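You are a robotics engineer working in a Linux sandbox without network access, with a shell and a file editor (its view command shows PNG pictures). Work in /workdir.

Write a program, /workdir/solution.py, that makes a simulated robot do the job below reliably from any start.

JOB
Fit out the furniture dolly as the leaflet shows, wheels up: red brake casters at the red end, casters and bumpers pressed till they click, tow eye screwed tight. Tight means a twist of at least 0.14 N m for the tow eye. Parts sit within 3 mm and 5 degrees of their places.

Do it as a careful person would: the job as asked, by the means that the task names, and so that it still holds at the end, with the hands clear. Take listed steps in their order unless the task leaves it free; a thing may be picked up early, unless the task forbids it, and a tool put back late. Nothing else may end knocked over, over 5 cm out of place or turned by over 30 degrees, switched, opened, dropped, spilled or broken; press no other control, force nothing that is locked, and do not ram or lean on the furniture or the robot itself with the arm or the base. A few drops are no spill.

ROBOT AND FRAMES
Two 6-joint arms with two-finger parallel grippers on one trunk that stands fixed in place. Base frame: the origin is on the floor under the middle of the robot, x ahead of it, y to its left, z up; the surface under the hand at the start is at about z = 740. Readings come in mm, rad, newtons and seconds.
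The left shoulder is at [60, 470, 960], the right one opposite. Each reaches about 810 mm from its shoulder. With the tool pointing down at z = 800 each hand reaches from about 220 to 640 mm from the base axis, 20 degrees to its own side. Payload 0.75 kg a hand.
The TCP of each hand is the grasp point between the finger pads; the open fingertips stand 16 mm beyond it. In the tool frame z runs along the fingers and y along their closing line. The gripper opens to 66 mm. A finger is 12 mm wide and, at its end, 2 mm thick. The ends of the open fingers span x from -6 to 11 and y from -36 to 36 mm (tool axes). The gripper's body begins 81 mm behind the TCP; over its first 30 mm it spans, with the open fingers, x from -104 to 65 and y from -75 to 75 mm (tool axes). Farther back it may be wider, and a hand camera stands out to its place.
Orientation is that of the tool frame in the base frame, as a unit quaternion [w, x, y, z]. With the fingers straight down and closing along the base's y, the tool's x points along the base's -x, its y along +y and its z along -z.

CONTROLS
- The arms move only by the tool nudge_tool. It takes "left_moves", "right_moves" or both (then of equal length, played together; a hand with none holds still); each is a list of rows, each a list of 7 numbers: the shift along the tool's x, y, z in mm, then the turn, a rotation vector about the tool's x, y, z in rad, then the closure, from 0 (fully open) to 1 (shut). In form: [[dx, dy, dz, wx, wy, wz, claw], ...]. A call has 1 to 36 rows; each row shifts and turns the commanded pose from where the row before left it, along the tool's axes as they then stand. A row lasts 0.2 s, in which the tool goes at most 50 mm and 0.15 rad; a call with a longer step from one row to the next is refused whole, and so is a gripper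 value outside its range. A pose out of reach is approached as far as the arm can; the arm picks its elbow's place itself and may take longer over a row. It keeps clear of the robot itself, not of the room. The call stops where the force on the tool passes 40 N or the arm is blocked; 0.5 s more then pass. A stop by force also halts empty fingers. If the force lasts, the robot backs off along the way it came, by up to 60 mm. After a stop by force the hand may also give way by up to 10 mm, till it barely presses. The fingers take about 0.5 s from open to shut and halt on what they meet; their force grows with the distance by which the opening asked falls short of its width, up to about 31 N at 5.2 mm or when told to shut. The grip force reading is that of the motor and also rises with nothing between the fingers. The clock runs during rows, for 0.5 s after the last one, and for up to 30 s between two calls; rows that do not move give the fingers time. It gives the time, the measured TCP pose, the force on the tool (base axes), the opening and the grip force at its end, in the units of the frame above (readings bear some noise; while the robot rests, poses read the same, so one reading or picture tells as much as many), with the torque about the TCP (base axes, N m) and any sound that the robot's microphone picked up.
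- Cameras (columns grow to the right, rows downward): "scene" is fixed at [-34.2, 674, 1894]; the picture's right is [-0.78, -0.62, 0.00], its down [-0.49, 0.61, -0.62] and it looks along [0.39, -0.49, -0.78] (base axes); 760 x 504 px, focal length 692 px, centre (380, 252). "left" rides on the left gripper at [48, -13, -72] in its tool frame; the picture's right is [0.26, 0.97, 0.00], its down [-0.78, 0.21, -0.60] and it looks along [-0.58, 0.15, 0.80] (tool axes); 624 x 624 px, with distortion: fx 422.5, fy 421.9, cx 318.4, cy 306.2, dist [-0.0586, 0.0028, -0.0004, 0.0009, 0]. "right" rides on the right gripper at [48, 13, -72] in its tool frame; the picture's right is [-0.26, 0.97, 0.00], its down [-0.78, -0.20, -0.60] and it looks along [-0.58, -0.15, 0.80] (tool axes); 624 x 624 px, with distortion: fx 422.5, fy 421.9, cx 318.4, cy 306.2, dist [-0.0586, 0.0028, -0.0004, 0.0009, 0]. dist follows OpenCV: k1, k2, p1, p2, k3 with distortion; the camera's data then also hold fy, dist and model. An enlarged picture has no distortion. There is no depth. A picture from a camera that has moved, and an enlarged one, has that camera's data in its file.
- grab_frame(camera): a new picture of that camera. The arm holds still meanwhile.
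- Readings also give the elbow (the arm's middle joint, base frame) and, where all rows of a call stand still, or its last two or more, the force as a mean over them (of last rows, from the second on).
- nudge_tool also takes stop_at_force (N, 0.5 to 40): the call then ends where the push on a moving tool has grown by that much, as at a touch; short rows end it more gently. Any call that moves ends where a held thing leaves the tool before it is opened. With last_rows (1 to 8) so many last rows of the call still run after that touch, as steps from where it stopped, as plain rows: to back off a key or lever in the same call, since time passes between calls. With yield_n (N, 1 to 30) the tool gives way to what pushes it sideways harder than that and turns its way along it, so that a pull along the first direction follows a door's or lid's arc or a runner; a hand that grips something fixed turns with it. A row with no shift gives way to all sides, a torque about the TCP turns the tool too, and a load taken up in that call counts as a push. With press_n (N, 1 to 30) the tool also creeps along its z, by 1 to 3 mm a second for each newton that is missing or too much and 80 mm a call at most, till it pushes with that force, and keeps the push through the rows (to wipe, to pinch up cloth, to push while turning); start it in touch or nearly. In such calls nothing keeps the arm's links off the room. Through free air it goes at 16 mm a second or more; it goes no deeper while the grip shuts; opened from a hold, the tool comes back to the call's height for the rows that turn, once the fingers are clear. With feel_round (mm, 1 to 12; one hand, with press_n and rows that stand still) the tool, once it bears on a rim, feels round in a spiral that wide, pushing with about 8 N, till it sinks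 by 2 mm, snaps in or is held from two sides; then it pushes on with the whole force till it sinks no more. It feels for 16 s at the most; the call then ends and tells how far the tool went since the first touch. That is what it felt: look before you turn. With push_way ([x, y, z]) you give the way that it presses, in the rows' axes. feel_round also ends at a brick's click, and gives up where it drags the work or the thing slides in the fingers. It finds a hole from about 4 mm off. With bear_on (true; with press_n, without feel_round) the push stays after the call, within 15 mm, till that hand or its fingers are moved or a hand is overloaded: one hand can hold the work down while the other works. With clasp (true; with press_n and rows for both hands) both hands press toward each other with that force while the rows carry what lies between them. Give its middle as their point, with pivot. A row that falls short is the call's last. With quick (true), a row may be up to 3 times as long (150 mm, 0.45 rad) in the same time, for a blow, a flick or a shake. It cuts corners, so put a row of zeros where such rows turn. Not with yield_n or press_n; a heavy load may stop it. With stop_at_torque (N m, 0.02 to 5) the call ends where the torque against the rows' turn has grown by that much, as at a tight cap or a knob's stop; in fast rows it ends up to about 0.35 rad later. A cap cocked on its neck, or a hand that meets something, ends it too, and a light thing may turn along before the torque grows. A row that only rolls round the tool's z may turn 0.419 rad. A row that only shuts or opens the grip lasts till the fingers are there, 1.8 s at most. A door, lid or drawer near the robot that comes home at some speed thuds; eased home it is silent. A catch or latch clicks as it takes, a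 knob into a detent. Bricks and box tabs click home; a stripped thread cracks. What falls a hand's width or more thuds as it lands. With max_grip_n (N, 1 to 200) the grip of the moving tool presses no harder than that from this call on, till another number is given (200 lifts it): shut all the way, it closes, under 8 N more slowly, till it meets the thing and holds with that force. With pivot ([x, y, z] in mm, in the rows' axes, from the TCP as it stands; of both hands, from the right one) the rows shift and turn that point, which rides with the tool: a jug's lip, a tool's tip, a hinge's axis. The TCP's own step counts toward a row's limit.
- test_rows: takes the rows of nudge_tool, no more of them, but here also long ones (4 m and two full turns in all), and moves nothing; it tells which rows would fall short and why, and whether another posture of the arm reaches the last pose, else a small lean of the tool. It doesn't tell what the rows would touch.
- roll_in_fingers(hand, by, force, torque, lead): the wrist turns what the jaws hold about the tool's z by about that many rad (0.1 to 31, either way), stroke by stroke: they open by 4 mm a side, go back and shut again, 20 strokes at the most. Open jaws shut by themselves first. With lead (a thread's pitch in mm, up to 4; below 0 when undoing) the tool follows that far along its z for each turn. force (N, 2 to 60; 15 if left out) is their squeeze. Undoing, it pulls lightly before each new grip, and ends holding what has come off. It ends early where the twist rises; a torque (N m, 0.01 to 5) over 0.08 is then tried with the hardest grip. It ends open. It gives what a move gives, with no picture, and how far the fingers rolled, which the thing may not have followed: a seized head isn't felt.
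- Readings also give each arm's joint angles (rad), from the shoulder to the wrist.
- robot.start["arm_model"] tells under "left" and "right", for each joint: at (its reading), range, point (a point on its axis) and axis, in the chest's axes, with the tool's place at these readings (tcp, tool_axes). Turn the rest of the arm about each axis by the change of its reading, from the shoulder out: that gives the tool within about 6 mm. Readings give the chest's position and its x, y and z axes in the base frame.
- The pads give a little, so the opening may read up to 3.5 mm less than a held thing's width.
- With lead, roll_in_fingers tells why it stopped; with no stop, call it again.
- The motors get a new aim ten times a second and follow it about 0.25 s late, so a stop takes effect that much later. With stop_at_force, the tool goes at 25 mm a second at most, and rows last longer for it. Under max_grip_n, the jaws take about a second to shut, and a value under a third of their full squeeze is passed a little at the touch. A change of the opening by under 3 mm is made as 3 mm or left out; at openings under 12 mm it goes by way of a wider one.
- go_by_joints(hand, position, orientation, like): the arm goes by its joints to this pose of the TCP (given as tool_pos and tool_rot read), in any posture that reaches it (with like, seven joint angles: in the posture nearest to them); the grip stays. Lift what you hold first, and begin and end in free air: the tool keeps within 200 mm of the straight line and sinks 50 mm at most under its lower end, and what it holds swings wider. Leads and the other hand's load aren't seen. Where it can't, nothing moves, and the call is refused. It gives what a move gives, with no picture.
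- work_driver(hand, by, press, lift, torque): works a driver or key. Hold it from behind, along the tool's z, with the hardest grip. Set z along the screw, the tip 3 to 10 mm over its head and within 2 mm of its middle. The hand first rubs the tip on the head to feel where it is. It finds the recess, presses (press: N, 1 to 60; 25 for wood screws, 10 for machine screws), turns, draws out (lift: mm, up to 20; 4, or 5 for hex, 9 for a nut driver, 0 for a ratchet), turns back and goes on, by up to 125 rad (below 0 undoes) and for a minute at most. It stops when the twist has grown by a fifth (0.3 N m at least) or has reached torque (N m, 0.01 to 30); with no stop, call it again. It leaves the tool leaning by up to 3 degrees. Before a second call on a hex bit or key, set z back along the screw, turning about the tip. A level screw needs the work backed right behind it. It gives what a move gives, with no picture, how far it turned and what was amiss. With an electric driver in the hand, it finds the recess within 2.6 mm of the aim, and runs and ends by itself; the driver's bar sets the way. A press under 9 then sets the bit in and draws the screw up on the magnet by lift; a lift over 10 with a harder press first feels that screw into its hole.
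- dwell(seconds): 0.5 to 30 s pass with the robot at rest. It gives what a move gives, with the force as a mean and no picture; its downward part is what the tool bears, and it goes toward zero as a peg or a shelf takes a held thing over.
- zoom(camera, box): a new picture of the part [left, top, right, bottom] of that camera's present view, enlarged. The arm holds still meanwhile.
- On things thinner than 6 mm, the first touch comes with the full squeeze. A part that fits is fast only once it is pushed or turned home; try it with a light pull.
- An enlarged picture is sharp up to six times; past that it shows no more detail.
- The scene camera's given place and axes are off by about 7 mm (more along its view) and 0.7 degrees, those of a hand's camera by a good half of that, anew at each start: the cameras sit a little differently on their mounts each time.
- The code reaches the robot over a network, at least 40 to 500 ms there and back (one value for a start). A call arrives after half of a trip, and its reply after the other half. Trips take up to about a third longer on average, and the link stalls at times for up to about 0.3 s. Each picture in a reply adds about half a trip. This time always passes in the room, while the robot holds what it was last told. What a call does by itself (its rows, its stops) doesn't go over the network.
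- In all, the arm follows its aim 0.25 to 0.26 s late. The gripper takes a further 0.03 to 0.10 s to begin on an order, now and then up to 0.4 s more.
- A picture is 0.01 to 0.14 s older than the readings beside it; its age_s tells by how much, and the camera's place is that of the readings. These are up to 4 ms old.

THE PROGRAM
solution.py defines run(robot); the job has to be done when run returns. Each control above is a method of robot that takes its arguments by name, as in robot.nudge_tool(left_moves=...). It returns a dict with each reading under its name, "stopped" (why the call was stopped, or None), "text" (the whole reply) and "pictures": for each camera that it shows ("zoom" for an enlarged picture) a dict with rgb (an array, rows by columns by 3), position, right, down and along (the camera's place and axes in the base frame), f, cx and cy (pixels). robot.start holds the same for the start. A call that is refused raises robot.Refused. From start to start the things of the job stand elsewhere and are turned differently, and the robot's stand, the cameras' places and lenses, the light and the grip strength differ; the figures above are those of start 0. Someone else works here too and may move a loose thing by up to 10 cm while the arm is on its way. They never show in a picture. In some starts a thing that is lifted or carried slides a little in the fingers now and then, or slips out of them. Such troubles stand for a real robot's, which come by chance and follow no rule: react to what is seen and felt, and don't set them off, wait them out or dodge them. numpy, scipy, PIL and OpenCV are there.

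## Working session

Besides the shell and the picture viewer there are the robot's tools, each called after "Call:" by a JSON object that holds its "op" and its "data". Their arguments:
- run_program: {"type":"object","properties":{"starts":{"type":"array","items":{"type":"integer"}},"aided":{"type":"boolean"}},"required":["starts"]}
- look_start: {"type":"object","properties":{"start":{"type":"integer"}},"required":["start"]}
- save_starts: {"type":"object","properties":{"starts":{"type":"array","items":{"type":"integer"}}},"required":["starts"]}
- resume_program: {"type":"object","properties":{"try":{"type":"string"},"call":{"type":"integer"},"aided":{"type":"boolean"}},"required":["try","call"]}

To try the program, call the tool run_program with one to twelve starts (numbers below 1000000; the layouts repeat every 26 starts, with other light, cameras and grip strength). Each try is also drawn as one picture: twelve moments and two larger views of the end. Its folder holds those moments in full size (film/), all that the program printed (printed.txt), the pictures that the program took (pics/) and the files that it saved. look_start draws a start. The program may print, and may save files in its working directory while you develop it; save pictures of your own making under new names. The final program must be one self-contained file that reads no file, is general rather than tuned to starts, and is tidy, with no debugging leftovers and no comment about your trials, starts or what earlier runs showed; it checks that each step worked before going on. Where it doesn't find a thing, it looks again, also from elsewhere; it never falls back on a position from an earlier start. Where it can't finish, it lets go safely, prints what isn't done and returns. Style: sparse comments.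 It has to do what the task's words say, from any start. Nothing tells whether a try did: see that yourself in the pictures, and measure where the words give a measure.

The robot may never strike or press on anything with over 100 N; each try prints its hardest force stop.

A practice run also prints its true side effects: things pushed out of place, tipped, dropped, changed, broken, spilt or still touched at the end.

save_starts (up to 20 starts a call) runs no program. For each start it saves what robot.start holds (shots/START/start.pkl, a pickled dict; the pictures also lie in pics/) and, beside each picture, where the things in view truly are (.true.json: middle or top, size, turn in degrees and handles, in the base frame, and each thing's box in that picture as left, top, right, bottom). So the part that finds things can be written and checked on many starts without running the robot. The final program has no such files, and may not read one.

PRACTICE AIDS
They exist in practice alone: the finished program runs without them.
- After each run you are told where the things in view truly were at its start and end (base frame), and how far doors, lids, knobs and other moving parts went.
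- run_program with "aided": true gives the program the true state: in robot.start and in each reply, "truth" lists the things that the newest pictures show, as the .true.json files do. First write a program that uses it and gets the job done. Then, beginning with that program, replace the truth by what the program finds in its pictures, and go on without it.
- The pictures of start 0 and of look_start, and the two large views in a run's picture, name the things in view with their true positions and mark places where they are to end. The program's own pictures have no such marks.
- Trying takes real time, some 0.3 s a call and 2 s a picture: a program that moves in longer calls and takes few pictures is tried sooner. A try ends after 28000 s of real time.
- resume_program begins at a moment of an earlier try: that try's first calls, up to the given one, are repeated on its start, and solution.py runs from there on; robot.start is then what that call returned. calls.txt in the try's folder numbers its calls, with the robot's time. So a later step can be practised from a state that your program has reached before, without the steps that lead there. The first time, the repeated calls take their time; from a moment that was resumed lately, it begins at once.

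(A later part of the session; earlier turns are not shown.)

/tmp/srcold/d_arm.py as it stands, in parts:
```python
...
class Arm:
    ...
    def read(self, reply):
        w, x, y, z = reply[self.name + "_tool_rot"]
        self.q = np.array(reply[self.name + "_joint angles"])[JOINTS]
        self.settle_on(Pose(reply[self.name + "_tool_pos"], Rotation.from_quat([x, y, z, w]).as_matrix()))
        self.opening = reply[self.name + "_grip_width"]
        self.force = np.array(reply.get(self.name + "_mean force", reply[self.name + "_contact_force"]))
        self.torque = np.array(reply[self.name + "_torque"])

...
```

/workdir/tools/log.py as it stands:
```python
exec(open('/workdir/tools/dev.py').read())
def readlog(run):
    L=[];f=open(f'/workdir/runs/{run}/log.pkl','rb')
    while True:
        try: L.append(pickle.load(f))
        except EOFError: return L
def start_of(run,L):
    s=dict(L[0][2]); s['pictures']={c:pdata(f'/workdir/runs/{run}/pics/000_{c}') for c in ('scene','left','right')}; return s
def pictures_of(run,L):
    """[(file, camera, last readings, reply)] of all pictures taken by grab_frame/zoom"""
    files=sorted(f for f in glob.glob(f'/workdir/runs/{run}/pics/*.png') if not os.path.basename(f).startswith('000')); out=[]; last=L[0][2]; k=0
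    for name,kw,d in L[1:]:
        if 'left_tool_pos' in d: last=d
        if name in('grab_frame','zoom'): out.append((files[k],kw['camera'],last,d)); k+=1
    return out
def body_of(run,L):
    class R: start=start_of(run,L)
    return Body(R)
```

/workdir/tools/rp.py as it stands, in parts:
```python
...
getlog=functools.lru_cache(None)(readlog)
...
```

Call:
{"op": "run_program", "data": {"starts": [12,1,9,3], "aided": true}}

```text
start 12: the program ran to its end; ended at 1753 s after 778 calls; force stops 0; side effects: dolly bumper1 on the floor; picture: runs/014_start12/film.png
truly, at the start (base frame, mm): dolly frame middle [458.0, 9.0, 760.0], turned -89.0 degrees; caster bushing middle [617.0, 281.0, 759.0], turned 86.0 degrees; caster bushing middle [304.0, 23.0, 759.0], turned 29.0 degrees; caster bushing middle [621.0, 172.0, 759.0], turned 42.0 degrees; caster bushing middle [331.0, 312.0, 759.0], turned 151.0 degrees; plain caster middle [456.0, -202.0, 784.0], turned 4.0 degrees; plain caster middle [371.0, -307.0, 756.0], turned 25.0 degrees; brake caster middle [546.0, -196.0, 784.0], turned 4.0 degrees; brake caster middle [531.0, -322.0, 754.0], turned 82.0 degrees; end bumper middle [309.0, 214.0, 753.0], turned -92.0 degrees; end bumper middle [301.0, -229.0, 753.0], turned -11.0 degrees; tow eye middle [526.0, 272.0, 789.0], turned -80.0 degrees; caster wheel middle [468.0, -201.0, 817.0], turned to 0.0 degrees (shut 0.0, open 360.0); caster wheel middle [368.0, -272.0, 753.0], turned to 7.0 degrees (shut 0.0, open 360.0); bushing block middle [472.0, 263.0, 757.0], turned -80.0 degrees; caster wheel middle [548.0, -196.0, 817.0], turned to 0.0 degrees (shut 0.0, open 360.0)
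truly, at the end (base frame, mm): dolly frame middle [382.0, 10.0, 760.0], turned -82.0 degrees; caster bushing middle [617.0, 281.0, 759.0], turned 86.0 degrees; caster bushing middle [282.0, 217.0, 759.0], turned 31.0 degrees; caster bushing middle [621.0, 172.0, 759.0], turned 42.0 degrees; caster bushing middle [331.0, 312.0, 759.0], turned 151.0 degrees; plain caster middle [456.0, -202.0, 784.0], turned 4.0 degrees; plain caster middle [371.0, -307.0, 756.0], turned 25.0 degrees; brake caster middle [546.0, -196.0, 784.0], turned 4.0 degrees; brake caster middle [531.0, -322.0, 754.0], turned 82.0 degrees; end bumper middle [403.0, -141.0, 775.0], turned 98.0 degrees; tow eye middle [526.0, 272.0, 789.0], turned -80.0 degrees; worn brake middle [330.0, -525.0, 756.0], turned 90.0 degrees; caster wheel middle [368.0, -272.0, 753.0], turned to 7.0 degrees (shut 0.0, open 360.0); tension knob middle [330.0, -620.0, 752.0], turned 90.0 degrees; scrap tray middle [480.0, -422.0, 754.0], turned -90.0 degrees; film dispenser stand middle [455.0, -575.0, 817.0], turned -90.0 degrees
truly, parts that move: caster wheel turns from 0 (shut) to 360 (open) degrees: 0 at the start, 0 to 0 on the way, 0 at the end; caster wheel turns from 0 (shut) to 360 (open) degrees: 7 at the start, 7 to 7 on the way, 7 at the end; caster wheel turns from 0 (shut) to 360 (open) degrees: 0 at the start, 0 to 0 on the way, 0 at the end; caster wheel turns from 0 (shut) to 360 (open) degrees: 7 at the start, 0 to 7 on the way, 7 at the end; caster wheel turns from 0 (shut) to 360 (open) degrees: -0 at the start, -0 to -0 on the way, -0 at the end
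Not done: the bumper at the plain end; the tow eye; a bushing at the plain end; a bushing at the plain end; a bushing at the red end; a bushing at the red end; a plain caster at the plain end; a plain caster at the plain end; a brake caster at the red end; a brake caster at the red end

start 1: the program ran to its end; ended at 1165 s after 556 calls; force stops 0; side effects: none; picture: runs/014_start1/film.png
truly, at the start (base frame, mm): dolly frame middle [481.0, 1.0, 760.0], turned 10.0 degrees; caster bushing middle [616.0, 180.0, 759.0], turned -80.0 degrees; caster bushing middle [701.0, 321.0, 759.0], turned 19.0 degrees; caster bushing middle [358.0, 324.0, 759.0], turned -5.0 degrees; caster bushing middle [366.0, 223.0, 759.0], turned 41.0 degrees; plain caster middle [487.0, -229.0, 784.0], turned -17.0 degrees; plain caster middle [466.0, -296.0, 784.0], turned -17.0 degrees; brake caster middle [572.0, -256.0, 784.0], turned -17.0 degrees; brake caster middle [551.0, -323.0, 784.0], turned -17.0 degrees; end bumper middle [304.0, 235.0, 753.0], turned -4.0 degrees; end bumper middle [385.0, -223.0, 753.0], turned 170.0 degrees; tow eye middle [541.0, 286.0, 789.0], turned -90.0 degrees; caster wheel middle [498.0, -233.0, 817.0], turned to -0.0 degrees (shut 0.0, open 360.0); caster wheel middle [477.0, -299.0, 817.0], turned to -0.0 degrees (shut 0.0, open 360.0); bushing block middle [486.0, 287.0, 757.0], turned -90.0 degrees; caster wheel middle [574.0, -257.0, 817.0], turned to 0.0 degrees (shut 0.0, open 360.0)
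truly, at the end (base frame, mm): dolly frame middle [407.0, -43.0, 760.0], turned -16.0 degrees; caster bushing middle [616.0, 180.0, 759.0], turned -80.0 degrees; caster bushing middle [701.0, 321.0, 759.0], turned 19.0 degrees; caster bushing middle [358.0, 324.0, 759.0], turned -5.0 degrees; caster bushing middle [366.0, 223.0, 759.0], turned 41.0 degrees; plain caster middle [487.0, -229.0, 784.0], turned -17.0 degrees; plain caster middle [466.0, -296.0, 784.0], turned -17.0 degrees; brake caster middle [572.0, -256.0, 784.0], turned -17.0 degrees; brake caster middle [551.0, -323.0, 784.0], turned -17.0 degrees; end bumper middle [261.0, 0.0, 775.0], turned -16.0 degrees; end bumper middle [553.0, -86.0, 775.0], turned -15.0 degrees; tow eye middle [268.0, -97.0, 788.0], turned -154.0 degrees; worn brake middle [330.0, -525.0, 756.0], turned 90.0 degrees; caster wheel middle [477.0, -299.0, 817.0], turned to -0.0 degrees (shut 0.0, open 360.0); tension knob middle [330.0, -620.0, 752.0], turned 90.0 degrees; scrap tray middle [480.0, -422.0, 754.0], turned -90.0 degrees
truly, parts that move: caster wheel turns from 0 (shut) to 360 (open) degrees: -0 at the start, -0 to -0 on the way, -0 at the end; caster wheel turns from 0 (shut) to 360 (open) degrees: -0 at the start, -0 to -0 on the way, -0 at the end; caster wheel turns from 0 (shut) to 360 (open) degrees: 0 at the start, 0 to 0 on the way, 0 at the end; caster wheel turns from 0 (shut) to 360 (open) degrees: -0 at the start, -0 to -0 on the way, -0 at the end; caster wheel turns from 0 (shut) to 360 (open) degrees: 0 at the start, 0 to 0 on the way, 0 at the end
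Not done: the tow eye; a bushing at the plain end; a bushing at the plain end; a bushing at the red end; a bushing at the red end; a plain caster at the plain end; a plain caster at the plain end; a brake caster at the red end; a brake caster at the red end

start 9: the program ran to its end; ended at 1678 s after 780 calls; force stops 0; side effects: none; picture: runs/014_start9/film.png
truly, at the start (base frame, mm): dolly frame middle [542.0, 29.0, 760.0], turned -11.0 degrees; caster bushing middle [681.0, 403.0, 759.0], turned 39.0 degrees; caster bushing middle [500.0, 246.0, 759.0], turned 62.0 degrees; caster bushing middle [679.0, 236.0, 759.0], turned -13.0 degrees; caster bushing middle [366.0, 380.0, 759.0], turned -26.0 degrees; plain caster middle [441.0, -190.0, 784.0], turned 4.0 degrees; plain caster middle [446.0, -260.0, 784.0], turned 4.0 degrees; brake caster middle [531.0, -184.0, 784.0], turned 4.0 degrees; brake caster middle [535.0, -254.0, 784.0], turned 4.0 degrees; end bumper middle [353.0, 296.0, 753.0], turned 124.0 degrees; end bumper middle [356.0, -174.0, 753.0], turned 1.0 degrees; tow eye middle [602.0, 331.0, 789.0], turned -88.0 degrees; caster wheel middle [453.0, -190.0, 817.0], turned to -0.0 degrees (shut 0.0, open 360.0); caster wheel middle [458.0, -259.0, 817.0], turned to -0.0 degrees (shut 0.0, open 360.0); caster wheel middle [533.0, -184.0, 817.0], turned to 0.0 degrees (shut 0.0, open 360.0); caster block middle [481.0, -223.0, 757.0], turned -86.0 degrees
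truly, at the end (base frame, mm): dolly frame middle [446.0, 116.0, 760.0], turned -35.0 degrees; caster bushing middle [681.0, 403.0, 759.0], turned 39.0 degrees; caster bushing middle [500.0, 246.0, 759.0], turned 62.0 degrees; caster bushing middle [679.0, 236.0, 759.0], turned -13.0 degrees; caster bushing middle [366.0, 380.0, 759.0], turned -26.0 degrees; plain caster middle [441.0, -190.0, 784.0], turned 4.0 degrees; plain caster middle [446.0, -260.0, 784.0], turned 4.0 degrees; brake caster middle [531.0, -184.0, 784.0], turned 4.0 degrees; brake caster middle [535.0, -254.0, 784.0], turned 4.0 degrees; end bumper middle [321.0, 203.0, 775.0], turned -34.0 degrees; end bumper middle [571.0, 29.0, 775.0], turned -36.0 degrees; tow eye middle [399.0, 48.0, 796.0], turned -19.0 degrees; worn brake middle [380.0, -475.0, 756.0], turned 90.0 degrees; tension knob middle [380.0, -570.0, 752.0], turned 90.0 degrees; caster wheel middle [458.0, -259.0, 817.0], turned to -0.0 degrees (shut 0.0, open 360.0); top hub middle [380.0, -660.0, 756.0], turned 90.0 degrees
truly, parts that move: caster wheel turns from 0 (shut) to 360 (open) degrees: -0 at the start, -0 to -0 on the way, -0 at the end; caster wheel turns from 0 (shut) to 360 (open) degrees: -0 at the start, -0 to -0 on the way, -0 at the end; caster wheel turns from 0 (shut) to 360 (open) degrees: 0 at the start, 0 to 0 on the way, 0 at the end; caster wheel turns from 0 (shut) to 360 (open) degrees: -0 at the start, -0 to -0 on the way, -0 at the end; caster wheel turns from 0 (shut) to 360 (open) degrees: 0 at the start, 0 to 0 on the way, 0 at the end
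Not done: the tow eye; a bushing at the plain end; a bushing at the plain end; a bushing at the red end; a bushing at the red end; a plain caster at the plain end; a plain caster at the plain end; a brake caster at the red end; a brake caster at the red end

start 3: the program ran to its end; ended at 1602 s after 691 calls; force stops 3, the hardest at 40 N; side effects: none; picture: runs/014_start3/film.png
truly, at the start (base frame, mm): dolly frame middle [550.0, 127.0, 760.0], turned -83.0 degrees; caster bushing middle [330.0, 296.0, 759.0], turned 49.0 degrees; caster bushing middle [333.0, 104.0, 759.0], turned -39.0 degrees; caster bushing middle [627.0, 439.0, 764.0], turned 91.0 degrees; caster bushing middle [410.0, 350.0, 759.0], turned -2.0 degrees; plain caster middle [504.0, -146.0, 784.0], turned -3.0 degrees; plain caster middle [500.0, -216.0, 784.0], turned -3.0 degrees; brake caster middle [593.0, -151.0, 784.0], turned -3.0 degrees; brake caster middle [590.0, -221.0, 784.0], turned -3.0 degrees; end bumper middle [377.0, 440.0, 753.0], turned -83.0 degrees; end bumper middle [367.0, -113.0, 753.0], turned -95.0 degrees; tow eye middle [599.0, 375.0, 789.0], turned -95.0 degrees; caster wheel middle [516.0, -147.0, 817.0], turned to -0.0 degrees (shut 0.0, open 360.0); caster wheel middle [512.0, -217.0, 817.0], turned to -0.0 degrees (shut 0.0, open 360.0); bushing block middle [545.0, 380.0, 757.0], turned -95.0 degrees; caster wheel middle [595.0, -151.0, 817.0], turned to 0.0 degrees (shut 0.0, open 360.0)
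truly, at the end (base frame, mm): dolly frame middle [512.0, 120.0, 760.0], turned -106.0 degrees; caster bushing middle [330.0, 296.0, 759.0], turned 49.0 degrees; caster bushing middle [333.0, 104.0, 759.0], turned -39.0 degrees; caster bushing middle [631.0, 454.0, 751.0], turned 131.0 degrees; caster bushing middle [410.0, 350.0, 759.0], turned -2.0 degrees; plain caster middle [504.0, -146.0, 784.0], turned -3.0 degrees; plain caster middle [500.0, -216.0, 784.0], turned -3.0 degrees; brake caster middle [593.0, -151.0, 784.0], turned -3.0 degrees; brake caster middle [590.0, -221.0, 784.0], turned -3.0 degrees; end bumper middle [555.0, 266.0, 775.0], turned -106.0 degrees; end bumper middle [470.0, -26.0, 775.0], turned -106.0 degrees; tow eye middle [434.0, 144.0, 796.0], turned 4.0 degrees; worn brake middle [380.0, -425.0, 756.0], turned 90.0 degrees; tension knob middle [380.0, -520.0, 752.0], turned 90.0 degrees; top hub middle [380.0, -610.0, 756.0], turned 90.0 degrees; film dispenser stand middle [521.0, -471.0, 817.0], turned -88.0 degrees
truly, parts that move: caster wheel turns from 0 (shut) to 360 (open) degrees: -0 at the start, -0 to -0 on the way, -0 at the end; caster wheel turns from 0 (shut) to 360 (open) degrees: -0 at the start, -0 to -0 on the way, -0 at the end; caster wheel turns from 0 (shut) to 360 (open) degrees: 0 at the start, 0 to 0 on the way, 0 at the end; caster wheel turns from 0 (shut) to 360 (open) degrees: -0 at the start, -0 to -0 on the way, -0 at the end; caster wheel turns from 0 (shut) to 360 (open) degrees: 0 at the start, 0 to 0 on the way, 0 at the end
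Not done: the tow eye; a bushing at the plain end; a bushing at the plain end; a bushing at the red end; a bushing at the red end; a plain caster at the plain end; a plain caster at the plain end; a brake caster at the red end; a brake caster at the red end
```

```bash
cd /workdir; wc -l runs/014_*/trace.txt; cut -c1-170 runs/014_start9/trace.txt | sed -n 1,330p | grep -v "^ *[0-9]* *[0-9]* *\. frame" | head -260
```

```text
   573 runs/014_start1/trace.txt
   557 runs/014_start12/trace.txt
   528 runs/014_start3/trace.txt
   645 runs/014_start9/trace.txt
  2303 total
   0    0  survey 
   0    0   scene_views 
   5    8   scene_views = 
   5    8   find_frame  = True
  18   51   . brake caster 0.77/95 moved [ 1.4 -0.6 -1.1] 1deg true[1, -5, 2]/0
  18   51   . bumper 1.00/278 moved [-0.2  0.2 -0.5] 1deg true[2, -5, 1]/0
  18   51   . plain caster 0.67/62 moved [-1.5 -0.3 -0. ] 3deg true[2, -5, 1]/0
  18   51   . plain caster 0.80/73 moved [-2.   0.6  0.9] 2deg true[3, -6, 0]/0
  18   51   . plain caster 0.79/120 moved [ 2.4 -0.6 -0.4] 3deg true[1, -5, 0]/0
  18   51   . plain caster 0.77/98 moved [-0.1  0.3  0.3] 2deg true[1, -5, 0]/0
  18   51  frame (539,34,0|-10/0) edges 292.5 442.5 missing [] cpu 34
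  18   51     tray(527,-368,-0|-180/0)
  18   51     caster block(480,-216,-1|94/1)
  18   51     bushing block(544,336,-0|-88/1)
  18   51     brake caster(518,-180,33|4/1)
  18   51     brake caster(522,-249,33|5/0)
  18   51     bushing(496,251,28|0/0)
  18   51     bumper(350,301,-0|125/0)
  18   51     bumper(354,-169,-1|2/1)
  18   51     bushing(677,409,28|-0/0)
  18   51     bushing(362,384,28|-0/0)
  18   51     bushing(675,243,28|1/0)
  18   51     eye(598,337,34|92/0)
  18   51     plain caster(441,-255,33|5/3)
  18   51     plain caster(437,-185,34|2/0)
  18   51  left [ 0.  -0.   0.2 -1.   1.1 -1.1] [-0.7  2.9 -0.5 -1.7 -2.8  9.7] [-0.1 -0.2 -0.1]
  18   51  right [-0.4 -0.2  0.1  1.9  1.3  3.3] [ 4.4  2.2  0.4 -4.8 -1.8  2.1] [0.  0.1 0.2]
  18   51  === fill bumper cpu 34
  18   51  cheapest seat[-152, 0] = (0.0 bumper(350,301,-0|125/0))
  18   51  take bumper(350,301,-0|125/0) True
  18   51   first  = (0.0 left grip15)
  21   91   . bumper 0.96/306 moved [-2.1 -1.  -1.2] 1deg true[5, -4, 1]/0
  21   91   . bushing 0.80/108 moved [-0.9 -0.1  0.4] 0deg true[4, -4, 0]/0
  21   91   . bumper 0.96/306 moved [-0.  -0.  -0.1] 0deg true[5, -4, 2]/0
  21   91   first  = (0.0 left grip15)
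  23   98   . bumper 0.92/490 moved [0.8 0.1 0.7] 1deg true[4, -5, 1]/0
  24  100   trim 0 [-0.4 -0.2  0.4] -> [-0.4 -0.2  0.4]
  25  101   grip [31.7]
  27  103   . bumper 0.57/294 moved [ 0.9 -0.6 -0.4] 3deg true[4, -4, 1]/0
  27  103   . bumper 0.56/307 moved [ 0.6 -0.9 -0.2] 4deg true[4, -4, 1]/0
  27  103   . bumper 0.61/313 moved [-6.1 -5.2 -3. ] 34deg true[4, -5, 1]/0
  27  103  next left = (0.0 goal (390,62,22|-10/0) None)
  27  103  press_home L (390,62,22|-10/0) seat[-152, 0]
  27  103   enter L (390,62,22|-10/0)
  29  109    . bumper 0.78/402 moved [0.5 0.7 0.8] 2deg true[3, -4, 0]/4
  33  114    trim 3 [ 1.  -0.8  0.9] -> [-0.2  0.5  1.1]
  34  114    . bumper 0.88/459 moved [0.4 0.  0.2] 1deg true[3, -4, 0]/2
  36  116    trim 2 [-1.3 -0.4  1.1] -> [-0.4 -0.4  1.5]
  37  116    . bumper 0.87/454 moved [ 0.1 -0.  -0. ] 0deg true[3, -4, 0]/2
  38  118    lower to 17.6 f0: [-0.9  0.4 17. ] 0.5deg F [-9.1  9.   0.5] open 33.1
  39  119    lower to 13.0 f0: [ 0.4 -0.5 12.6] 0.1deg F [ 0.2 -0.2  4.6] open 33.1
  40  120    lower to 9.0 f0: [0.  0.9 7.5] 0.3deg F [ 1.4 -1.8  3.3] open 33.1
  40  120   enter = (389,62,22|-11/0)
  41  122   lower to 1.0 f4: [0.2 0.3 0.7] 0.1deg F [ 0.7 -0.2  8.6] open 33.1
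  42  123     HEARD snap
  42  123   lower to 0.2 f11: [ 0.1 -0.3 -0.7] 0.1deg F [ 6.3 -5.7 16.8] open 33.1
  45  126    . bumper 0.86/417 moved [-0.  -0.3  0.4] 1deg true[3, -4, 0]/0
  45  126    . bumper 0.85/414 moved [-0.  -0.3 -7.6] 1deg true[3, -4, 0]/0
  45  126    . bumper 0.30/166 moved [-0.  -0.2  2.7] 1deg true[3, -4, -18]/0
  45  126   sits L bumper(389,62,22|-11/0) seat[-152, 0] = 0.4
  45  126  press_home = True
  45  126  === fill bumper cpu 37
  45  126   first  = (inf left grip54)
  45  126  cheapest seat[152, 0] = (inf bumper(354,-169,-1|2/1))
  45  126  shift_frame seat[152, 0] inf
  45  126    first  = (5.5 right grip28)
  45  126   cheapest seat[152, 0] = (5.5 bumper(354,-169,-1|2/1))
  45  126   slide_frame (540,35,0|-10/0)->(435,110,0|4/0)['(27,82,-699|-0/148)', '(-73,-82,-696|180/148)']
  49  135    trim 1 [1.6 0.9 1.6] -> [ 0.8 -0.   2.7]
  50  136    trim 0 [0.4 0.2 0.1] -> [0.4 0.2 0.1]
  54  144    trim 1 [-1.1  3.1  3.9] -> [-0.2  0.3 -1.7]
  57  147    trim 2 [0.9 0.3 2.9] -> [-1.1  0.9 -0. ]
  58  148    grip [54.7, 54.7]
  67  169  shift_frame = True
  67  169  === fill bumper cpu 39
  67  169   first  = (5.8 right grip28)
  67  169  cheapest seat[152, 0] = (5.8 bumper(354,-169,-1|2/1))
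  67  169  take bumper(354,-169,-1|2/1) True
  67  169   first  = (5.8 right grip28)
  69  174   . bumper 1.00/297 moved [-0.5 -1.   0.3] 1deg true[2, -4, 0]/0
  69  174   . bumper 1.00/298 moved [ 0. -0. -0.] 0deg true[2, -4, 0]/0
  69  174   first  = (5.8 right grip28)
  71  177   . bumper 0.89/418 moved [ 0.  -1.1  0.8] 0deg true[2, -3, 0]/0
  73  180   trim 1 [-1.3  0.   0.2] -> [ 0.3 -0.1  1.3]
  74  182   grip [31.7]
  76  183   . bumper 0.64/284 moved [-0.3 -1.6  0.6] 1deg true[3, -2, 0]/0
  76  183   . bumper 0.64/285 moved [-0.3 -1.6  0.6] 1deg true[3, -2, 0]/0
  76  183   . bumper 0.64/285 moved [-0.5  6.9 -2.2] 35deg true[3, -2, 0]/0
  76  183  next right = (5.3 rest (360,-117,0|60/0) None)
  76  183  set_down R (360,-117,0|60/0)
  78  187   . bumper 0.54/237 moved [0.1 0.1 0. ] 0deg true[1, -2, 1]/1
  78  187   . bumper 0.54/239 moved [0.1 0.1 0. ] 0deg true[1, -2, 1]/1
  78  187   . bumper 0.54/237 moved [-6.8  4.1 -3.5] 35deg true[1, -2, 1]/1
  78  187   trim 0 [ 0.8 -1.  -3.2] -> [ 0.8 -1.  -3.2]
  79  189   lower to 9.2 f0: [0.4 0.7 9.2] 0.2deg F [-5.3 -8.2  2.4] open 31.7
  80  191   lower to 5.2 f0: [0.3 0.3 3.9] 0.4deg F [-1.  -0.5  3.1] open 31.7
  81  192   lower to -0.1 f0: [ 0.7 -0.4  0.1] 0.2deg F [0.9 0.7 2.3] open 31.7
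  82  193   lower to -3.9 f0: [ 1.2  0.1 -0.8] 0.8deg F [-0.3  1.7 10. ] open 31.7
  83  194   lower to -6.5 f0: [ 1.5  0.3 -0.8] 0.8deg F [ -9.9 -13.6  12.9] open 32.0
  85  197  take bumper(360,-117,0|60/0) True
  85  197   first  = (2.3 left grip38)
  88  208   . caster block 0.90/122 moved [ 0.4 -2.5  0.7] 1deg true[0, -4, 0]/0
  88  208   . brake caster 0.81/119 moved [0.8 0.6 2. ] 1deg true[0, -4, 0]/0
  88  208   . bumper 0.89/234 moved [0.2 2.3 0.5] 1deg true[2, -4, -1]/0
  88  208   . plain caster 0.77/102 moved [0.7 0.3 0.9] 2deg true[1, -4, -1]/0
  88  208   . plain caster 0.71/120 moved [-0.4  0.9  0.4] 1deg true[1, -4, -1]/0
  88  208   . bumper 0.90/236 moved [ 0. -0.  0.] 0deg true[2, -4, -1]/0
  88  208   first  = (2.1 left grip38)
  90  212   . bumper 0.77/370 moved [-0.8 -0.4  0.3] 1deg true[3, -4, -1]/0
  95  218   trim 4 [0.1 2.4 1.3] -> [-0.1  0.   2. ]
  96  219   grip [31.7]
  98  221   . bumper 0.69/312 moved [ 1.6 -0.2  2.1] 1deg true[1, -4, -1]/1
  98  221   . bumper 0.69/313 moved [ 1.6 -0.2  2.1] 1deg true[1, -4, -1]/1
  98  221   . bumper 0.69/314 moved [-5.9  4.1 -0.5] 35deg true[1, -4, -1]/1
  98  221  next left = (1.3 goal (588,115,22|3/0) None)
  98  221  press_home L (588,115,22|3/0) seat[152, 0]
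  98  221   enter L (588,115,22|3/0)
 100  226    . bumper 0.68/317 moved [-0.6  1.3  0.2] 0deg true[4, -5, 0]/1
 100  226    . bumper 0.67/314 moved [-0.6  1.3  0.2] 0deg true[4, -5, -1]/1
 100  226    . bumper 0.66/306 moved [-1.1  8.4 -3.1] 35deg true[4, -5, -1]/1
 106  234    trim 5 [-0.6  0.9  2.3] -> [2.  2.5 0.2]
 107  234    . bumper 0.87/406 moved [-0.3  0.3  0.1] 1deg true[5, -5, 1]/1
 109  236    trim 2 [ 2.3  1.2 -0.9] -> [-0.2 -0.5 -0.1]
 110  236    . bumper 0.89/417 moved [ 0.1 -0.1 -0. ] 0deg true[5, -6, 0]/1
 111  238    lower to 19.8 f0: [-1.3  0.7 17.6] 0.4deg F [ 8.6 -3.6  1.2] open 33.1
 112  239    lower to 13.6 f0: [ 1.6  0.5 17.5] 0.3deg F [-2.4  3.5  4. ] open 33.1
 113  241    lower to 11.0 f0: [ 1.5  0.4 17.4] 0.2deg F [-21.1  11.3   7.4] open 33.1
 115  242    . bumper 0.87/408 moved [ 0. -0.  0.] 0deg true[5, -6, 0]/0
 119  246    trim 4 [ 2.2 -1.6 -3.5] -> [-0.2 -0.4  0.4]
 120  246    . bumper 0.87/410 moved [ 0. -0. -0.] 0deg true[5, -5, 0]/1
 121  248    lower to 18.8 f0: [ 3.  -1.8 23.4] 0.6deg F [-17.    7.    2.1] open 33.1
 122  250    lower to 16.9 f0: [ 3.1 -0.9 20.2] 0.3deg F [-3.7  2.4  2.4] open 33.1
 123  251    lower to 16.2 f0: [ 3.3 -0.8 20.4] 0.7deg F [18.4 -7.9 -0.7] open 33.1
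 124  252    lower to 13.9 f0: [ 2.9 -0.6 19.8] 1.1deg F [ 3.8 -0.3  8.9] open 33.1
 126  253    . bumper 0.87/401 moved [-0.2  0.3  0.1] 1deg true[5, -5, 0]/1
 132  260    trim 5 [-2.5  1.  -2.3] -> [ 0.  -0.2  2.5]
 133  260    . bumper 0.87/403 moved [ 0. -0. -0.] 0deg true[5, -6, 1]/2
 134  262    lower to 17.2 f0: [ 0.4 -3.9 25. ] 0.7deg F [-0.   0.   2.6] open 33.1
 135  263    lower to 18.5 f0: [ 2.1 -1.4 22.3] 0.5deg F [-15.8   6.7   2.9] open 33.1
 136  264    lower to 18.3 f0: [ 1.1 -0.9 21.3] 1.1deg F [18.1 -8.3  4.8] open 33.1
 137  266    lower to 14.8 f0: [-0.2 -0.7 19.5] 0.3deg F [-13.5   7.5   4.9] open 33.1
 138  267    lower to 15.5 f0: [-0.  -0.9 19.3] 0.0deg F [-22.1  11.2   5.5] open 33.1
 139  269    lower to 12.8 f0: [ 0.7 -1.6 19.9] 0.4deg F [-3.8  2.8  5.1] open 33.1
 141  270    . bumper 0.88/403 moved [-0.   0.1  0. ] 0deg true[5, -6, -1]/0
 142  271    trim 1 [ 1.6 -1.  -4.2] -> [-0.1  0.5 -1.8]
 143  271    . bumper 0.87/401 moved [ 0. -0. -0.] 0deg true[5, -5, 0]/1
 144  273    lower to 21.1 f0: [-0.6 -0.4 24.8] 0.8deg F [-0.1 -0.5  0.6] open 33.1
 145  274    lower to 18.3 f0: [ 0.6 -1.  23. ] 0.8deg F [-15.    6.2   2.7] open 33.1
 146  276    lower to 19.0 f0: [ 0.2 -1.  22.9] 0.7deg F [-7.6  2.6  1.9] open 33.1
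 147  277    lower to 16.4 f0: [ 1.1 -1.  20. ] 0.7deg F [-15.3   6.7   3. ] open 33.1
 148  278    lower to 16.0 f0: [ 1.  -1.3 17.4] 0.3deg F [-16.5   6.6   2.8] open 33.1
 149  279    lower to 13.4 f0: [ 1.4 -0.1 13.3] 0.1deg F [ 4.3 -2.1  1.8] open 33.1
 150  281    lower to 9.3 f0: [ 0.6  0.1 12.2] 0.2deg F [-3.5  0.5  2.9] open 33.1
 151  282    lower to 6.5 f0: [ 0.7 -0.  10.3] 0.4deg F [-10.3   5.9   5.2] open 33.1
 151  282   enter = (586,115,18|2/0)
 152  284   lower to 1.0 f4: [ 1.2 -1.   5.3] 0.4deg F [-16.4   8.3   9.8] open 33.1
 153  285   lower to 3.3 f11: [ 0.8 -0.8  4.8] 0.3deg F [-7.3  3.  16.8] open 33.1
 154  286   lower to 2.8 f17: [ 0.7 -0.4  5.1] 0.1deg F [ 7.  -4.7 11. ] open 33.1
 155  287   lower to 3.1 f22: [ 0.6 -0.   5. ] 0.2deg F [12.3 -7.  13.4] open 33.1
 156  289     HEARD snap
 156  289   lower to 3.0 f27: [0.5 0.3 3.9] 0.6deg F [15.2 -9.  16.4] open 33.1
 159  292    . bumper 0.79/288 moved [-0.5 -0.5  0.2] 1deg true[5, -5, 0]/0
 159  292    . bumper 0.21/77 moved [-3.6  1.1 -0.1] 1deg true[8, -6, -8]/0
 159  292    . bumper 0.07/27 moved [-3.5 -0.4  2.8] 1deg true[8, -5, -19]/0
 159  292   sits L bumper(586,115,18|2/0) seat[152, 0] = 0.2
 159  292  press_home = True
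 159  292  === fill eye cpu 46
 159  292  cheapest seat[0, -82] = (2.6 eye(598,337,34|92/0))
 159  292  take eye(598,337,34|92/0) True
 159  292   first  = (2.6 left grip-0)
 161  297   . bushing block 1.00/309 moved [-2.  -0.2  0.6] 1deg true[5, -6, 0]/0
 161  297   . bushing 0.89/57 moved [-2.   0.7  0.3] 1deg true[6, -7, 0]/0
 161  297   . eye 0.90/188 moved [-0.1  1.3 -0.1] 1deg true[6, -7, 0]/0
 161  297   . eye 0.91/182 moved [-0.   0.   0.1] 1deg true[6, -7, 0]/0
 161  297   first  = (2.5 left grip-0)
 163  300   . eye 0.81/346 moved [ 0.  -0.6  0.2] 2deg true[6, -7, 0]/0
 168  306   trim 4 [1.  0.7 1.7] -> [ 1.1 -0.5 -1. ]
 169  308   grip [33.5]
 171  309   . eye 0.76/304 moved [ 1.7  0.  -1.4] 2deg true[6, -7, 0]/0
 171  309  next left = (1.9 goal (438,25,41|-37/0) None)
 171  309  screw_in L (438,25,41|-37/0) seat[0, -82]
 173  314   . eye 0.71/296 moved [ 0.  -0.1  0.2] 1deg true[5, -5, -1]/3
 173  314   . eye 0.71/301 moved [ 0.8 -2.6 -0.5] 7deg true[5, -5, -1]/3
 173  314   . eye 0.66/198 moved [ 0.6 -0.5  5. ] 13deg true[3, -1, -5]/3
 177  319   trim 4 [-0.9 -1.  -3.7] -> [ 0.1 -0.2 -1.4]
 178  319   . eye 0.72/288 moved [ 0.  -0.1  0. ] 0deg true[4, -5, -1]/2
 178  319   . eye 0.72/296 moved [ 0.8 -2.6 -0.5] 7deg true[4, -5, -1]/2
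 178  319   . eye 0.72/298 moved [ 0.  -0.2  0.1] 1deg true[4, -5, -1]/2
 179  320   lower to 13.6 f0: [ 0.7  0.1 12. ] 1.6deg F [ 12.3 -14.   -2.7] open 33.5
 180  322   lower to 8.0 f0: [ 0.2 -0.2 11.3] 1.8deg F [ 8.  -8.9 -3.4] open 33.5
 181  323   lower to 4.8 f0: [ 0.3 -0.9  8.5] 1.5deg F [-8.7 11.5  4.2] open 33.1
 182  324   lower to 5.0 f0: [ 0.5 -0.7  8.4] 1.6deg F [-0.2  1.6  8.6] open 33.1
 183  326   lower to 2.5 f0: [ 0.6 -0.9  8.3] 1.7deg F [-0.8  2.2 11.7] open 33.1
 184  326   . eye 0.68/315 moved [-0.9  0.  -0.7] 2deg true[3, -5, -1]/0
 184  326   . eye 0.69/311 moved [-0.1 -2.5 -1.3] 6deg true[3, -5, -1]/0
 187  338   tighten L eye(439,27,49|-117/0) seat[0, -82]
 188  338     . eye 0.83/382 moved [-0.6 -0.1  3.2] 22deg true[4, -5, 0]/0
 188  338    see_eye_in L eye(439,27,49|-117/0) seat[0, -82] = 6.7
 191  353    trim 1 [-0.6  4.1 -9.4] -> [-0.8 -0.1 -0.5]
 192  355    grip [5.0]
 193  360    wind L 1.1 = False
 198  371    trim 3 [ 1.6 -0.8  4.7] -> [-0.8  0.7 -6.9]
 199  373    grip [6.8]
 200  380    wind L 1.1 = False
 205  391    trim 3 [-1.9  2.  -2.3] -> [0.8 0.3 0.6]
 206  393    grip [5.0]
 207  401    wind L 1.1 = False
 211  410    trim 2 [-1.1 -1.1  2.4] -> [ 0.2 -0.5  0.2]
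 212  412    grip [4.7]
 213  421    wind L 1.1 = False
 215  428    trim 0 [-0.1 -0.9  2. ] -> [-0.1 -0.9  2. ]
 216  430    grip [5.0]
 217  439    wind L 1.1 = False
 219  446    trim 0 [-1.  -0.1 -1.5] -> [-1.  -0.1 -1.5]
 220  448    grip [5.0]
 221  453    wind L 1.1 = False
 223  461    trim 0 [ 0.8 -1.2 -1.5] -> [ 0.8 -1.2 -1.5]
 224  462    grip [5.0]
 225  471    wind L 1.1 = False
 228  480    trim 1 [-1.9 -0.1 -3.6] -> [ 0.5 -0.9  1.8]
 229  481    grip [4.3]
 230  489    wind L 1.1 = False
 232  496    trim 0 [ 1.3  0.3 -0.7] -> [ 1.3  0.3 -0.7]
 233  498    grip [5.0]
 234  505    wind L 1.1 = False
 239  516    trim 3 [ 1.1 -1.8  3.2] -> [-1.1 -0.1 -0.5]
 240  517    grip [4.7]
 241  525    wind L 1.1 = False
 243  533    trim 0 [-0.  -1.3 -0.1] -> [-0.  -1.3 -0.1]
 244  534    grip [4.3]
 245  537       STOPPED stopped in row 5 (left hand): the torque grew by the amount asked; the commanded pose is n
 276  571       STOPPED stopped in row 7 (left hand): the torque grew by the amount asked; the commanded pose is n
 290  585       STOPPED stopped in row 2 (left hand): the held thing left the tool; the commanded pose is now the 
 307  604    wind L 1.1 = False
 312  614    trim 3 [ 0.9  0.1 -7.8] -> [-2.8  0.3 -0.3]
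 313  616    grip [0.0]
 315  618     . eye 0.34/99 moved [ 0.7 -0.1  3.4] 57deg true[-36, 20, -6]/0
 315  618    see_eye_in L eye(439,26,41|67/0) seat[0, -82] = None
 317  621   tighten = False
 317  621  screw_in = False
 317  621  === fill eye cpu 48
 317  621   first  = (4.2 left grip-0)
 317  621  cheapest seat[0, -82] = (4.2 eye(439,26,41|67/0))
 317  621  take eye(439,26,41|67/0) True
 317  621   first  = (4.2 left grip-0)
 320  636   . eye 0.18/62 moved [-14.    2.5   0. ] 12deg true[-26, 19, 0]/0
 320  636   . eye 0.18/69 moved [-14.6   2.8  -0. ] 10deg true[-26, 19, 1]/0
 320  636  !! Trouble take the eye is not where it was
 320  636  empty_hands 
 322  639  === fill eye cpu 49
 324  641  scene_views 
 330  654  scene_views = 
 338  675  . bushing 1.15/25 moved [-2.   1.2 -0.2] 0deg true[6, -6, 0]/0
 340  678  . bushing block 0.99/382 moved [-3.2  1.1 -0.8] 0deg true[6, -7, 1]/0
 340  678  . bushing 0.94/72 moved [-2.   1.5  0.1] 1deg true[6, -7, 0]/0
 340  678  . eye 0.59/33 moved [ 12.1 -22.   -0.1] 59deg true[-105, -202, 48]/0
 342  682  . bushing 0.95/67 moved [-1.5  1.   0. ] 1deg true[5, -8, 0]/0
 344  687  . eye 0.63/13 moved [-19.6 -32.6   0.2] 149deg true[-25, 22, 48]/0
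 346  690  . bushing 0.95/52 moved [ 0.3 -0.   0.4] 1deg true[6, -7, 0]/0
 350  700  . bushing 0.94/68 moved [ 0.   0.7 -0.2] 0deg true[6, -6, 0]/0
```

```bash
cd /workdir; cat tools/rp.py; cat tools/tr.py; python3 - <<'E'
exec(open('tools/rp.py').read())
L=getlog('014_start9')
for n in range(240,312):
    name,kw,d=L[n]
    if 'left_torque' not in d: continue
    print(n,name,len(kw.get('left_moves',[])),d['left_tool_pos'],'q6 %.3f'%d['left_joint angles'][6],'T',d['left_torque'],'F',d['left_contact_force'],d['left_grip_width'],(d.get('stopped') or '')[:30])
E
```

```text
exec(open('/workdir/tools/log.py').read())
import functools
getlog=functools.lru_cache(None)(readlog)
def job_at(run,n):
    f=max(f for f in glob.glob(f'/workdir/runs/{run}/state*.pkl') if int(f[-8:-4])<=n)
    u=type('U',(pickle.Unpickler,),{'persistent_load':lambda s,k:None if k in('robot','none') else globals()[k.strip('_')]})
    job=u(open(f,'rb')).load()
    for h,arm in job.arms.items(): arm.errors=job.body.state[Body.SLOTS[h]]
    return job
@functools.lru_cache(None)
def picfiles(run):
    L=getlog(run); files=sorted((f for f in glob.glob(f'/workdir/runs/{run}/pics/*.png') if not os.path.basename(f).startswith('000')),key=lambda f:int(os.path.basename(f).split('_')[0]))
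    return dict(zip([n for n,(c,k,d) in enumerate(L) if c in('grab_frame','zoom')],files))
def pic_at(job,run,n):
    L=getlog(run); last=next(d for c,k,d in L[n::-1] if 'left_tool_pos' in d)
    for a in job.arms.values(): a.read(last)
    return job.body.develop(L[n][1]['camera'],pdata(picfiles(run)[n]))
def truth_at(run,n,name=''):
    return [t for t in getlog(run)[n][2].get('truth',[]) if name in t['name']]
exec(open('/workdir/tools/log.py').read())
# tr.py run name first last : truth of a part relative to the frame, and forces
L=readlog(sys.argv[1]); name=sys.argv[2]; F=None
for n in range(int(sys.argv[3]),int(sys.argv[4])+1):
    c,k,d=L[n]
    if c=='nudge_tool':
        h='left' if 'left_moves' in k else 'right'; m=np.array(k[h+'_moves'])
        print(n,len(m),'F',np.round(d[h+'_contact_force']),'pos',d[h+'_tool_pos'],'cmd',np.round(qR(d[h+'_tool_rot'])@m[:,:3].sum(0),1))
    elif d.get('truth'):
        F=([t for t in d['truth'] if t['name']=='dolly frame']+[F])[0]; P=flat(*F['centre'][:2],F['yaw']*DEG)
        print(n,'frame',F['centre'],F['yaw'],[(np.round(P.inv()@t['centre'],1).tolist(),t['yaw'],t.get('tilt')) for t in d['truth'] if name in t['name']])
240 nudge_tool 3 [440.8, 18.6, 816.5] q6 2.032 T [0.08, 0.16, 0.0] F [15.9, -18.4, -0.2] 4.7 
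241 nudge_tool 24 [439.7, 15.6, 819.5] q6 -1.110 T [-0.17, -0.26, 0.08] F [-3.2, 1.2, -7.2] 4.7 
242 nudge_tool 3 [440.7, 17.3, 819.2] q6 -1.114 T [-0.03, 0.03, 0.06] F [8.7, -9.7, -2.4] 51.8 
243 nudge_tool 26 [441.2, 18.5, 816.2] q6 2.035 T [-0.15, -0.12, -0.03] F [-14.1, 16.7, 0.4] 51.8 
244 nudge_tool 3 [441.0, 18.3, 813.7] q6 2.040 T [-0.02, -0.02, 0.02] F [-8.4, 9.2, 0.7] 4.3 
245 nudge_tool 24 [441.8, 17.7, 813.4] q6 1.464 T [0.18, 0.24, -0.23] F [11.4, -13.0, 4.1] 4.3 stopped in row 5 (left hand): 
246 nudge_tool 2 [441.9, 17.6, 813.4] q6 1.463 T [0.2, 0.13, 0.03] F [10.3, -12.7, 4.1] 4.3 
247 nudge_tool 2 [441.9, 17.6, 813.4] q6 1.450 T [0.17, 0.1, 0.19] F [6.3, -8.5, 2.4] 4.3 
248 nudge_tool 2 [442.0, 17.6, 813.4] q6 1.431 T [0.26, 0.16, 0.19] F [13.4, -15.5, 4.7] 4.3 
249 nudge_tool 2 [441.3, 17.9, 813.4] q6 1.408 T [-0.15, -0.4, 0.21] F [-8.8, 10.1, -4.7] 4.3 
250 nudge_tool 2 [441.4, 17.8, 813.4] q6 1.389 T [0.22, 0.03, 0.21] F [6.9, -8.4, 1.1] 4.3 
251 nudge_tool 2 [441.3, 17.8, 813.4] q6 1.367 T [0.17, 0.15, 0.22] F [8.8, -10.3, 2.9] 4.3 
252 nudge_tool 2 [441.4, 17.8, 813.3] q6 1.346 T [0.34, 0.18, 0.26] F [13.2, -16.2, 5.5] 4.3 
253 nudge_tool 2 [441.4, 17.8, 813.4] q6 1.326 T [0.21, 0.14, 0.27] F [9.6, -11.1, 2.5] 4.3 
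254 nudge_tool 2 [441.3, 17.8, 813.4] q6 1.304 T [-0.28, -0.13, 0.32] F [-3.5, 3.7, -1.7] 4.3 
255 nudge_tool 2 [441.4, 17.7, 813.4] q6 1.285 T [0.02, -0.15, 0.29] F [-0.3, -1.5, 0.4] 4.3 
256 nudge_tool 2 [441.0, 18.0, 813.4] q6 1.264 T [-0.25, -0.07, 0.31] F [-7.6, 8.8, -2.9] 4.3 
257 nudge_tool 2 [441.1, 17.9, 813.4] q6 1.236 T [0.2, 0.05, 0.29] F [1.8, -2.7, -0.4] 4.3 
258 nudge_tool 2 [441.1, 17.9, 813.4] q6 1.213 T [0.22, -0.01, 0.25] F [1.7, -4.1, 0.6] 4.3 
259 nudge_tool 2 [441.1, 17.9, 813.4] q6 1.197 T [-0.08, -0.28, 0.26] F [-10.3, 9.4, -2.7] 4.3 
260 nudge_tool 2 [441.1, 17.8, 813.3] q6 1.183 T [0.27, -0.11, 0.41] F [2.2, -3.8, 1.3] 4.3 
261 nudge_tool 2 [440.0, 18.4, 813.3] q6 1.178 T [-0.25, -0.27, 0.69] F [-17.3, 17.0, -4.5] 4.3 
262 nudge_tool 2 [440.0, 18.3, 813.3] q6 1.159 T [-0.15, -0.29, 0.75] F [-11.7, 10.5, -3.2] 4.7 
263 nudge_tool 2 [440.3, 18.2, 813.2] q6 1.141 T [0.09, 0.2, 0.76] F [11.3, -14.9, 7.9] 5.0 
264 nudge_tool 2 [439.6, 18.8, 813.3] q6 1.119 T [0.02, 0.1, 0.78] F [-7.2, 7.0, -2.7] 5.4 
265 nudge_tool 2 [439.8, 18.7, 813.2] q6 1.093 T [0.12, 0.11, 0.77] F [2.4, -4.5, 2.4] 5.8 
266 nudge_tool 2 [439.9, 18.7, 813.2] q6 1.075 T [0.16, 0.16, 0.79] F [1.4, -4.5, 3.0] 6.1 
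267 nudge_tool 2 [440.0, 18.7, 813.1] q6 1.047 T [0.05, 0.08, 0.81] F [1.0, -3.6, 3.5] 6.5 
268 nudge_tool 2 [440.0, 18.8, 813.2] q6 1.030 T [-0.16, -0.12, 0.77] F [-9.2, 9.6, 0.1] 6.8 
269 nudge_tool 2 [440.1, 18.8, 813.2] q6 1.005 T [-0.05, -0.02, 0.79] F [-9.0, 8.6, -0.3] 7.2 
270 nudge_tool 2 [440.2, 18.7, 813.1] q6 0.988 T [0.16, 0.16, 0.78] F [3.4, -4.1, 3.1] 7.6 
271 nudge_tool 2 [440.2, 18.7, 813.2] q6 0.967 T [0.02, -0.03, 0.89] F [-9.8, 9.2, -1.2] 7.9 
272 nudge_tool 2 [440.4, 18.7, 813.1] q6 0.949 T [0.16, 0.14, 0.84] F [-5.5, 5.4, 1.4] 8.3 
273 nudge_tool 2 [440.6, 18.6, 813.1] q6 0.923 T [0.26, 0.24, 0.84] F [8.3, -11.4, 5.6] 8.6 
274 nudge_tool 2 [440.6, 18.5, 813.0] q6 0.908 T [0.28, 0.2, 0.89] F [7.0, -10.5, 6.4] 9.0 
275 nudge_tool 2 [440.6, 18.5, 813.0] q6 0.885 T [0.3, 0.18, 0.93] F [5.6, -7.6, 3.4] 9.4 
276 nudge_tool 16 [441.3, 19.7, 812.9] q6 0.216 T [0.07, -0.25, 0.68] F [-17.2, 19.5, -2.6] 13.7 stopped in row 7 (left hand): 
277 nudge_tool 2 [441.5, 19.7, 812.8] q6 0.225 T [0.11, -0.14, 0.86] F [-6.5, 6.3, 1.1] 13.7 
278 nudge_tool 2 [441.5, 19.7, 812.8] q6 0.223 T [0.38, -0.01, 1.07] F [-2.7, 1.1, 2.0] 13.7 
279 nudge_tool 2 [441.5, 19.6, 812.8] q6 0.209 T [0.66, 0.2, 1.25] F [7.3, -11.1, 5.7] 13.7 
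280 nudge_tool 2 [441.4, 19.5, 812.8] q6 0.188 T [0.65, 0.15, 1.27] F [5.6, -9.7, 4.8] 14.4 
281 nudge_tool 2 [441.2, 19.5, 812.8] q6 0.166 T [0.67, 0.16, 1.34] F [6.4, -10.6, 4.5] 14.8 
282 nudge_tool 2 [441.1, 19.4, 812.8] q6 0.152 T [0.65, 0.1, 1.37] F [5.7, -9.8, 4.6] 15.1 
283 nudge_tool 2 [441.0, 19.4, 812.8] q6 0.133 T [0.67, 0.08, 1.4] F [4.7, -8.4, 3.9] 15.8 
284 nudge_tool 2 [440.8, 19.3, 812.8] q6 0.108 T [0.33, -0.25, 1.44] F [-10.2, 9.0, -0.1] 16.2 
285 nudge_tool 2 [440.8, 19.3, 812.9] q6 0.089 T [0.32, -0.21, 1.5] F [-10.7, 8.9, -0.4] 16.9 
286 nudge_tool 2 [440.8, 18.9, 813.2] q6 0.066 T [0.33, -0.27, 1.46] F [-11.4, 9.3, -1.0] 17.3 
287 nudge_tool 2 [441.0, 18.7, 813.2] q6 0.044 T [0.7, 0.11, 1.46] F [5.4, -9.5, 4.1] 18.0 
288 nudge_tool 2 [441.7, 18.4, 813.3] q6 -0.007 T [0.59, 0.15, 1.0] F [10.4, -15.3, 6.5] 19.4 
289 nudge_tool 2 [443.0, 18.9, 814.5] q6 -0.082 T [0.33, -0.19, 0.17] F [-7.5, 8.5, 0.7] 8.3 
290 nudge_tool 2 [444.2, 18.5, 814.3] q6 -0.113 T [0.15, 0.1, 0.0] F [9.0, -10.0, 0.7] 0.0 stopped in row 2 (left hand): 
291 nudge_tool 2 [443.6, 18.8, 811.3] q6 -0.126 T [0.14, 0.11, 0.01] F [12.5, -14.2, 0.8] 0.0 
292 nudge_tool 2 [443.4, 18.7, 811.3] q6 -0.148 T [0.04, 0.0, 0.04] F [3.2, -4.6, -1.4] 0.0 
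293 nudge_tool 2 [443.2, 18.5, 811.4] q6 -0.171 T [-0.02, -0.06, 0.02] F [4.5, -6.0, 0.2] 0.0 
294 nudge_tool 2 [443.1, 18.4, 811.5] q6 -0.194 T [-0.01, -0.04, 0.03] F [5.3, -5.3, -0.6] 0.0 
295 nudge_tool 2 [443.1, 18.6, 812.2] q6 -0.216 T [-0.15, -0.18, 0.0] F [-8.9, 10.3, -1.6] 0.0 
296 nudge_tool 2 [443.0, 18.7, 812.6] q6 -0.241 T [-0.19, -0.19, -0.02] F [-7.9, 8.1, -1.0] 0.0 
297 nudge_tool 2 [442.8, 18.9, 812.7] q6 -0.262 T [-0.15, -0.16, 0.06] F [-8.4, 10.0, -2.5] 0.0 
298 nudge_tool 2 [442.7, 18.7, 812.8] q6 -0.284 T [-0.03, -0.06, 0.02] F [1.6, -1.5, -1.6] 0.0 
299 nudge_tool 2 [443.5, 18.0, 817.3] q6 -0.302 T [-0.18, -0.14, 0.05] F [-11.7, 13.5, -0.7] 0.0 
300 nudge_tool 2 [443.3, 18.1, 814.4] q6 -0.326 T [0.15, 0.06, 0.02] F [2.8, -4.4, 0.5] 0.0 
301 nudge_tool 2 [443.2, 18.2, 814.5] q6 -0.351 T [-0.16, -0.17, 0.01] F [-10.4, 10.7, -0.8] 0.0 
302 nudge_tool 2 [443.2, 18.2, 814.8] q6 -0.372 T [-0.16, -0.13, 0.03] F [-8.4, 9.8, -1.5] 0.0 
303 nudge_tool 2 [443.5, 18.1, 814.9] q6 -0.394 T [-0.08, -0.08, -0.01] F [-7.6, 8.6, -0.9] 0.0 
304 nudge_tool 2 [443.2, 18.7, 812.7] q6 -0.417 T [-0.14, -0.22, 0.0] F [-4.1, 5.2, -2.3] 0.0 
305 nudge_tool 2 [443.1, 18.8, 813.0] q6 -0.438 T [-0.2, -0.15, 0.01] F [-8.7, 10.7, -2.0] 0.0 
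306 nudge_tool 2 [442.8, 18.7, 813.3] q6 -0.463 T [-0.21, -0.12, -0.02] F [-9.4, 10.3, -1.7] 0.0 
307 nudge_tool 6 [443.4, 18.6, 814.7] q6 -1.096 T [-0.13, -0.14, 0.04] F [-11.2, 12.9, -1.7] 0.0 
308 nudge_tool 3 [446.1, 18.4, 815.8] q6 -1.103 T [0.22, 0.2, -0.02] F [10.6, -11.6, 3.0] 51.8 
309 nudge_tool 26 [440.2, 17.2, 823.5] q6 2.046 T [-0.12, -0.16, -0.03] F [-6.8, 10.3, -2.4] 51.8 
310 nudge_tool 2 [442.0, 14.9, 816.8] q6 2.049 T [0.29, 0.21, -0.01] F [14.3, -18.5, 1.4] 51.8 
311 nudge_tool 2 [442.3, 19.4, 822.6] q6 2.051 T [-0.13, -0.05, 0.01] F [-8.8, 9.2, 0.2] 51.8 
```

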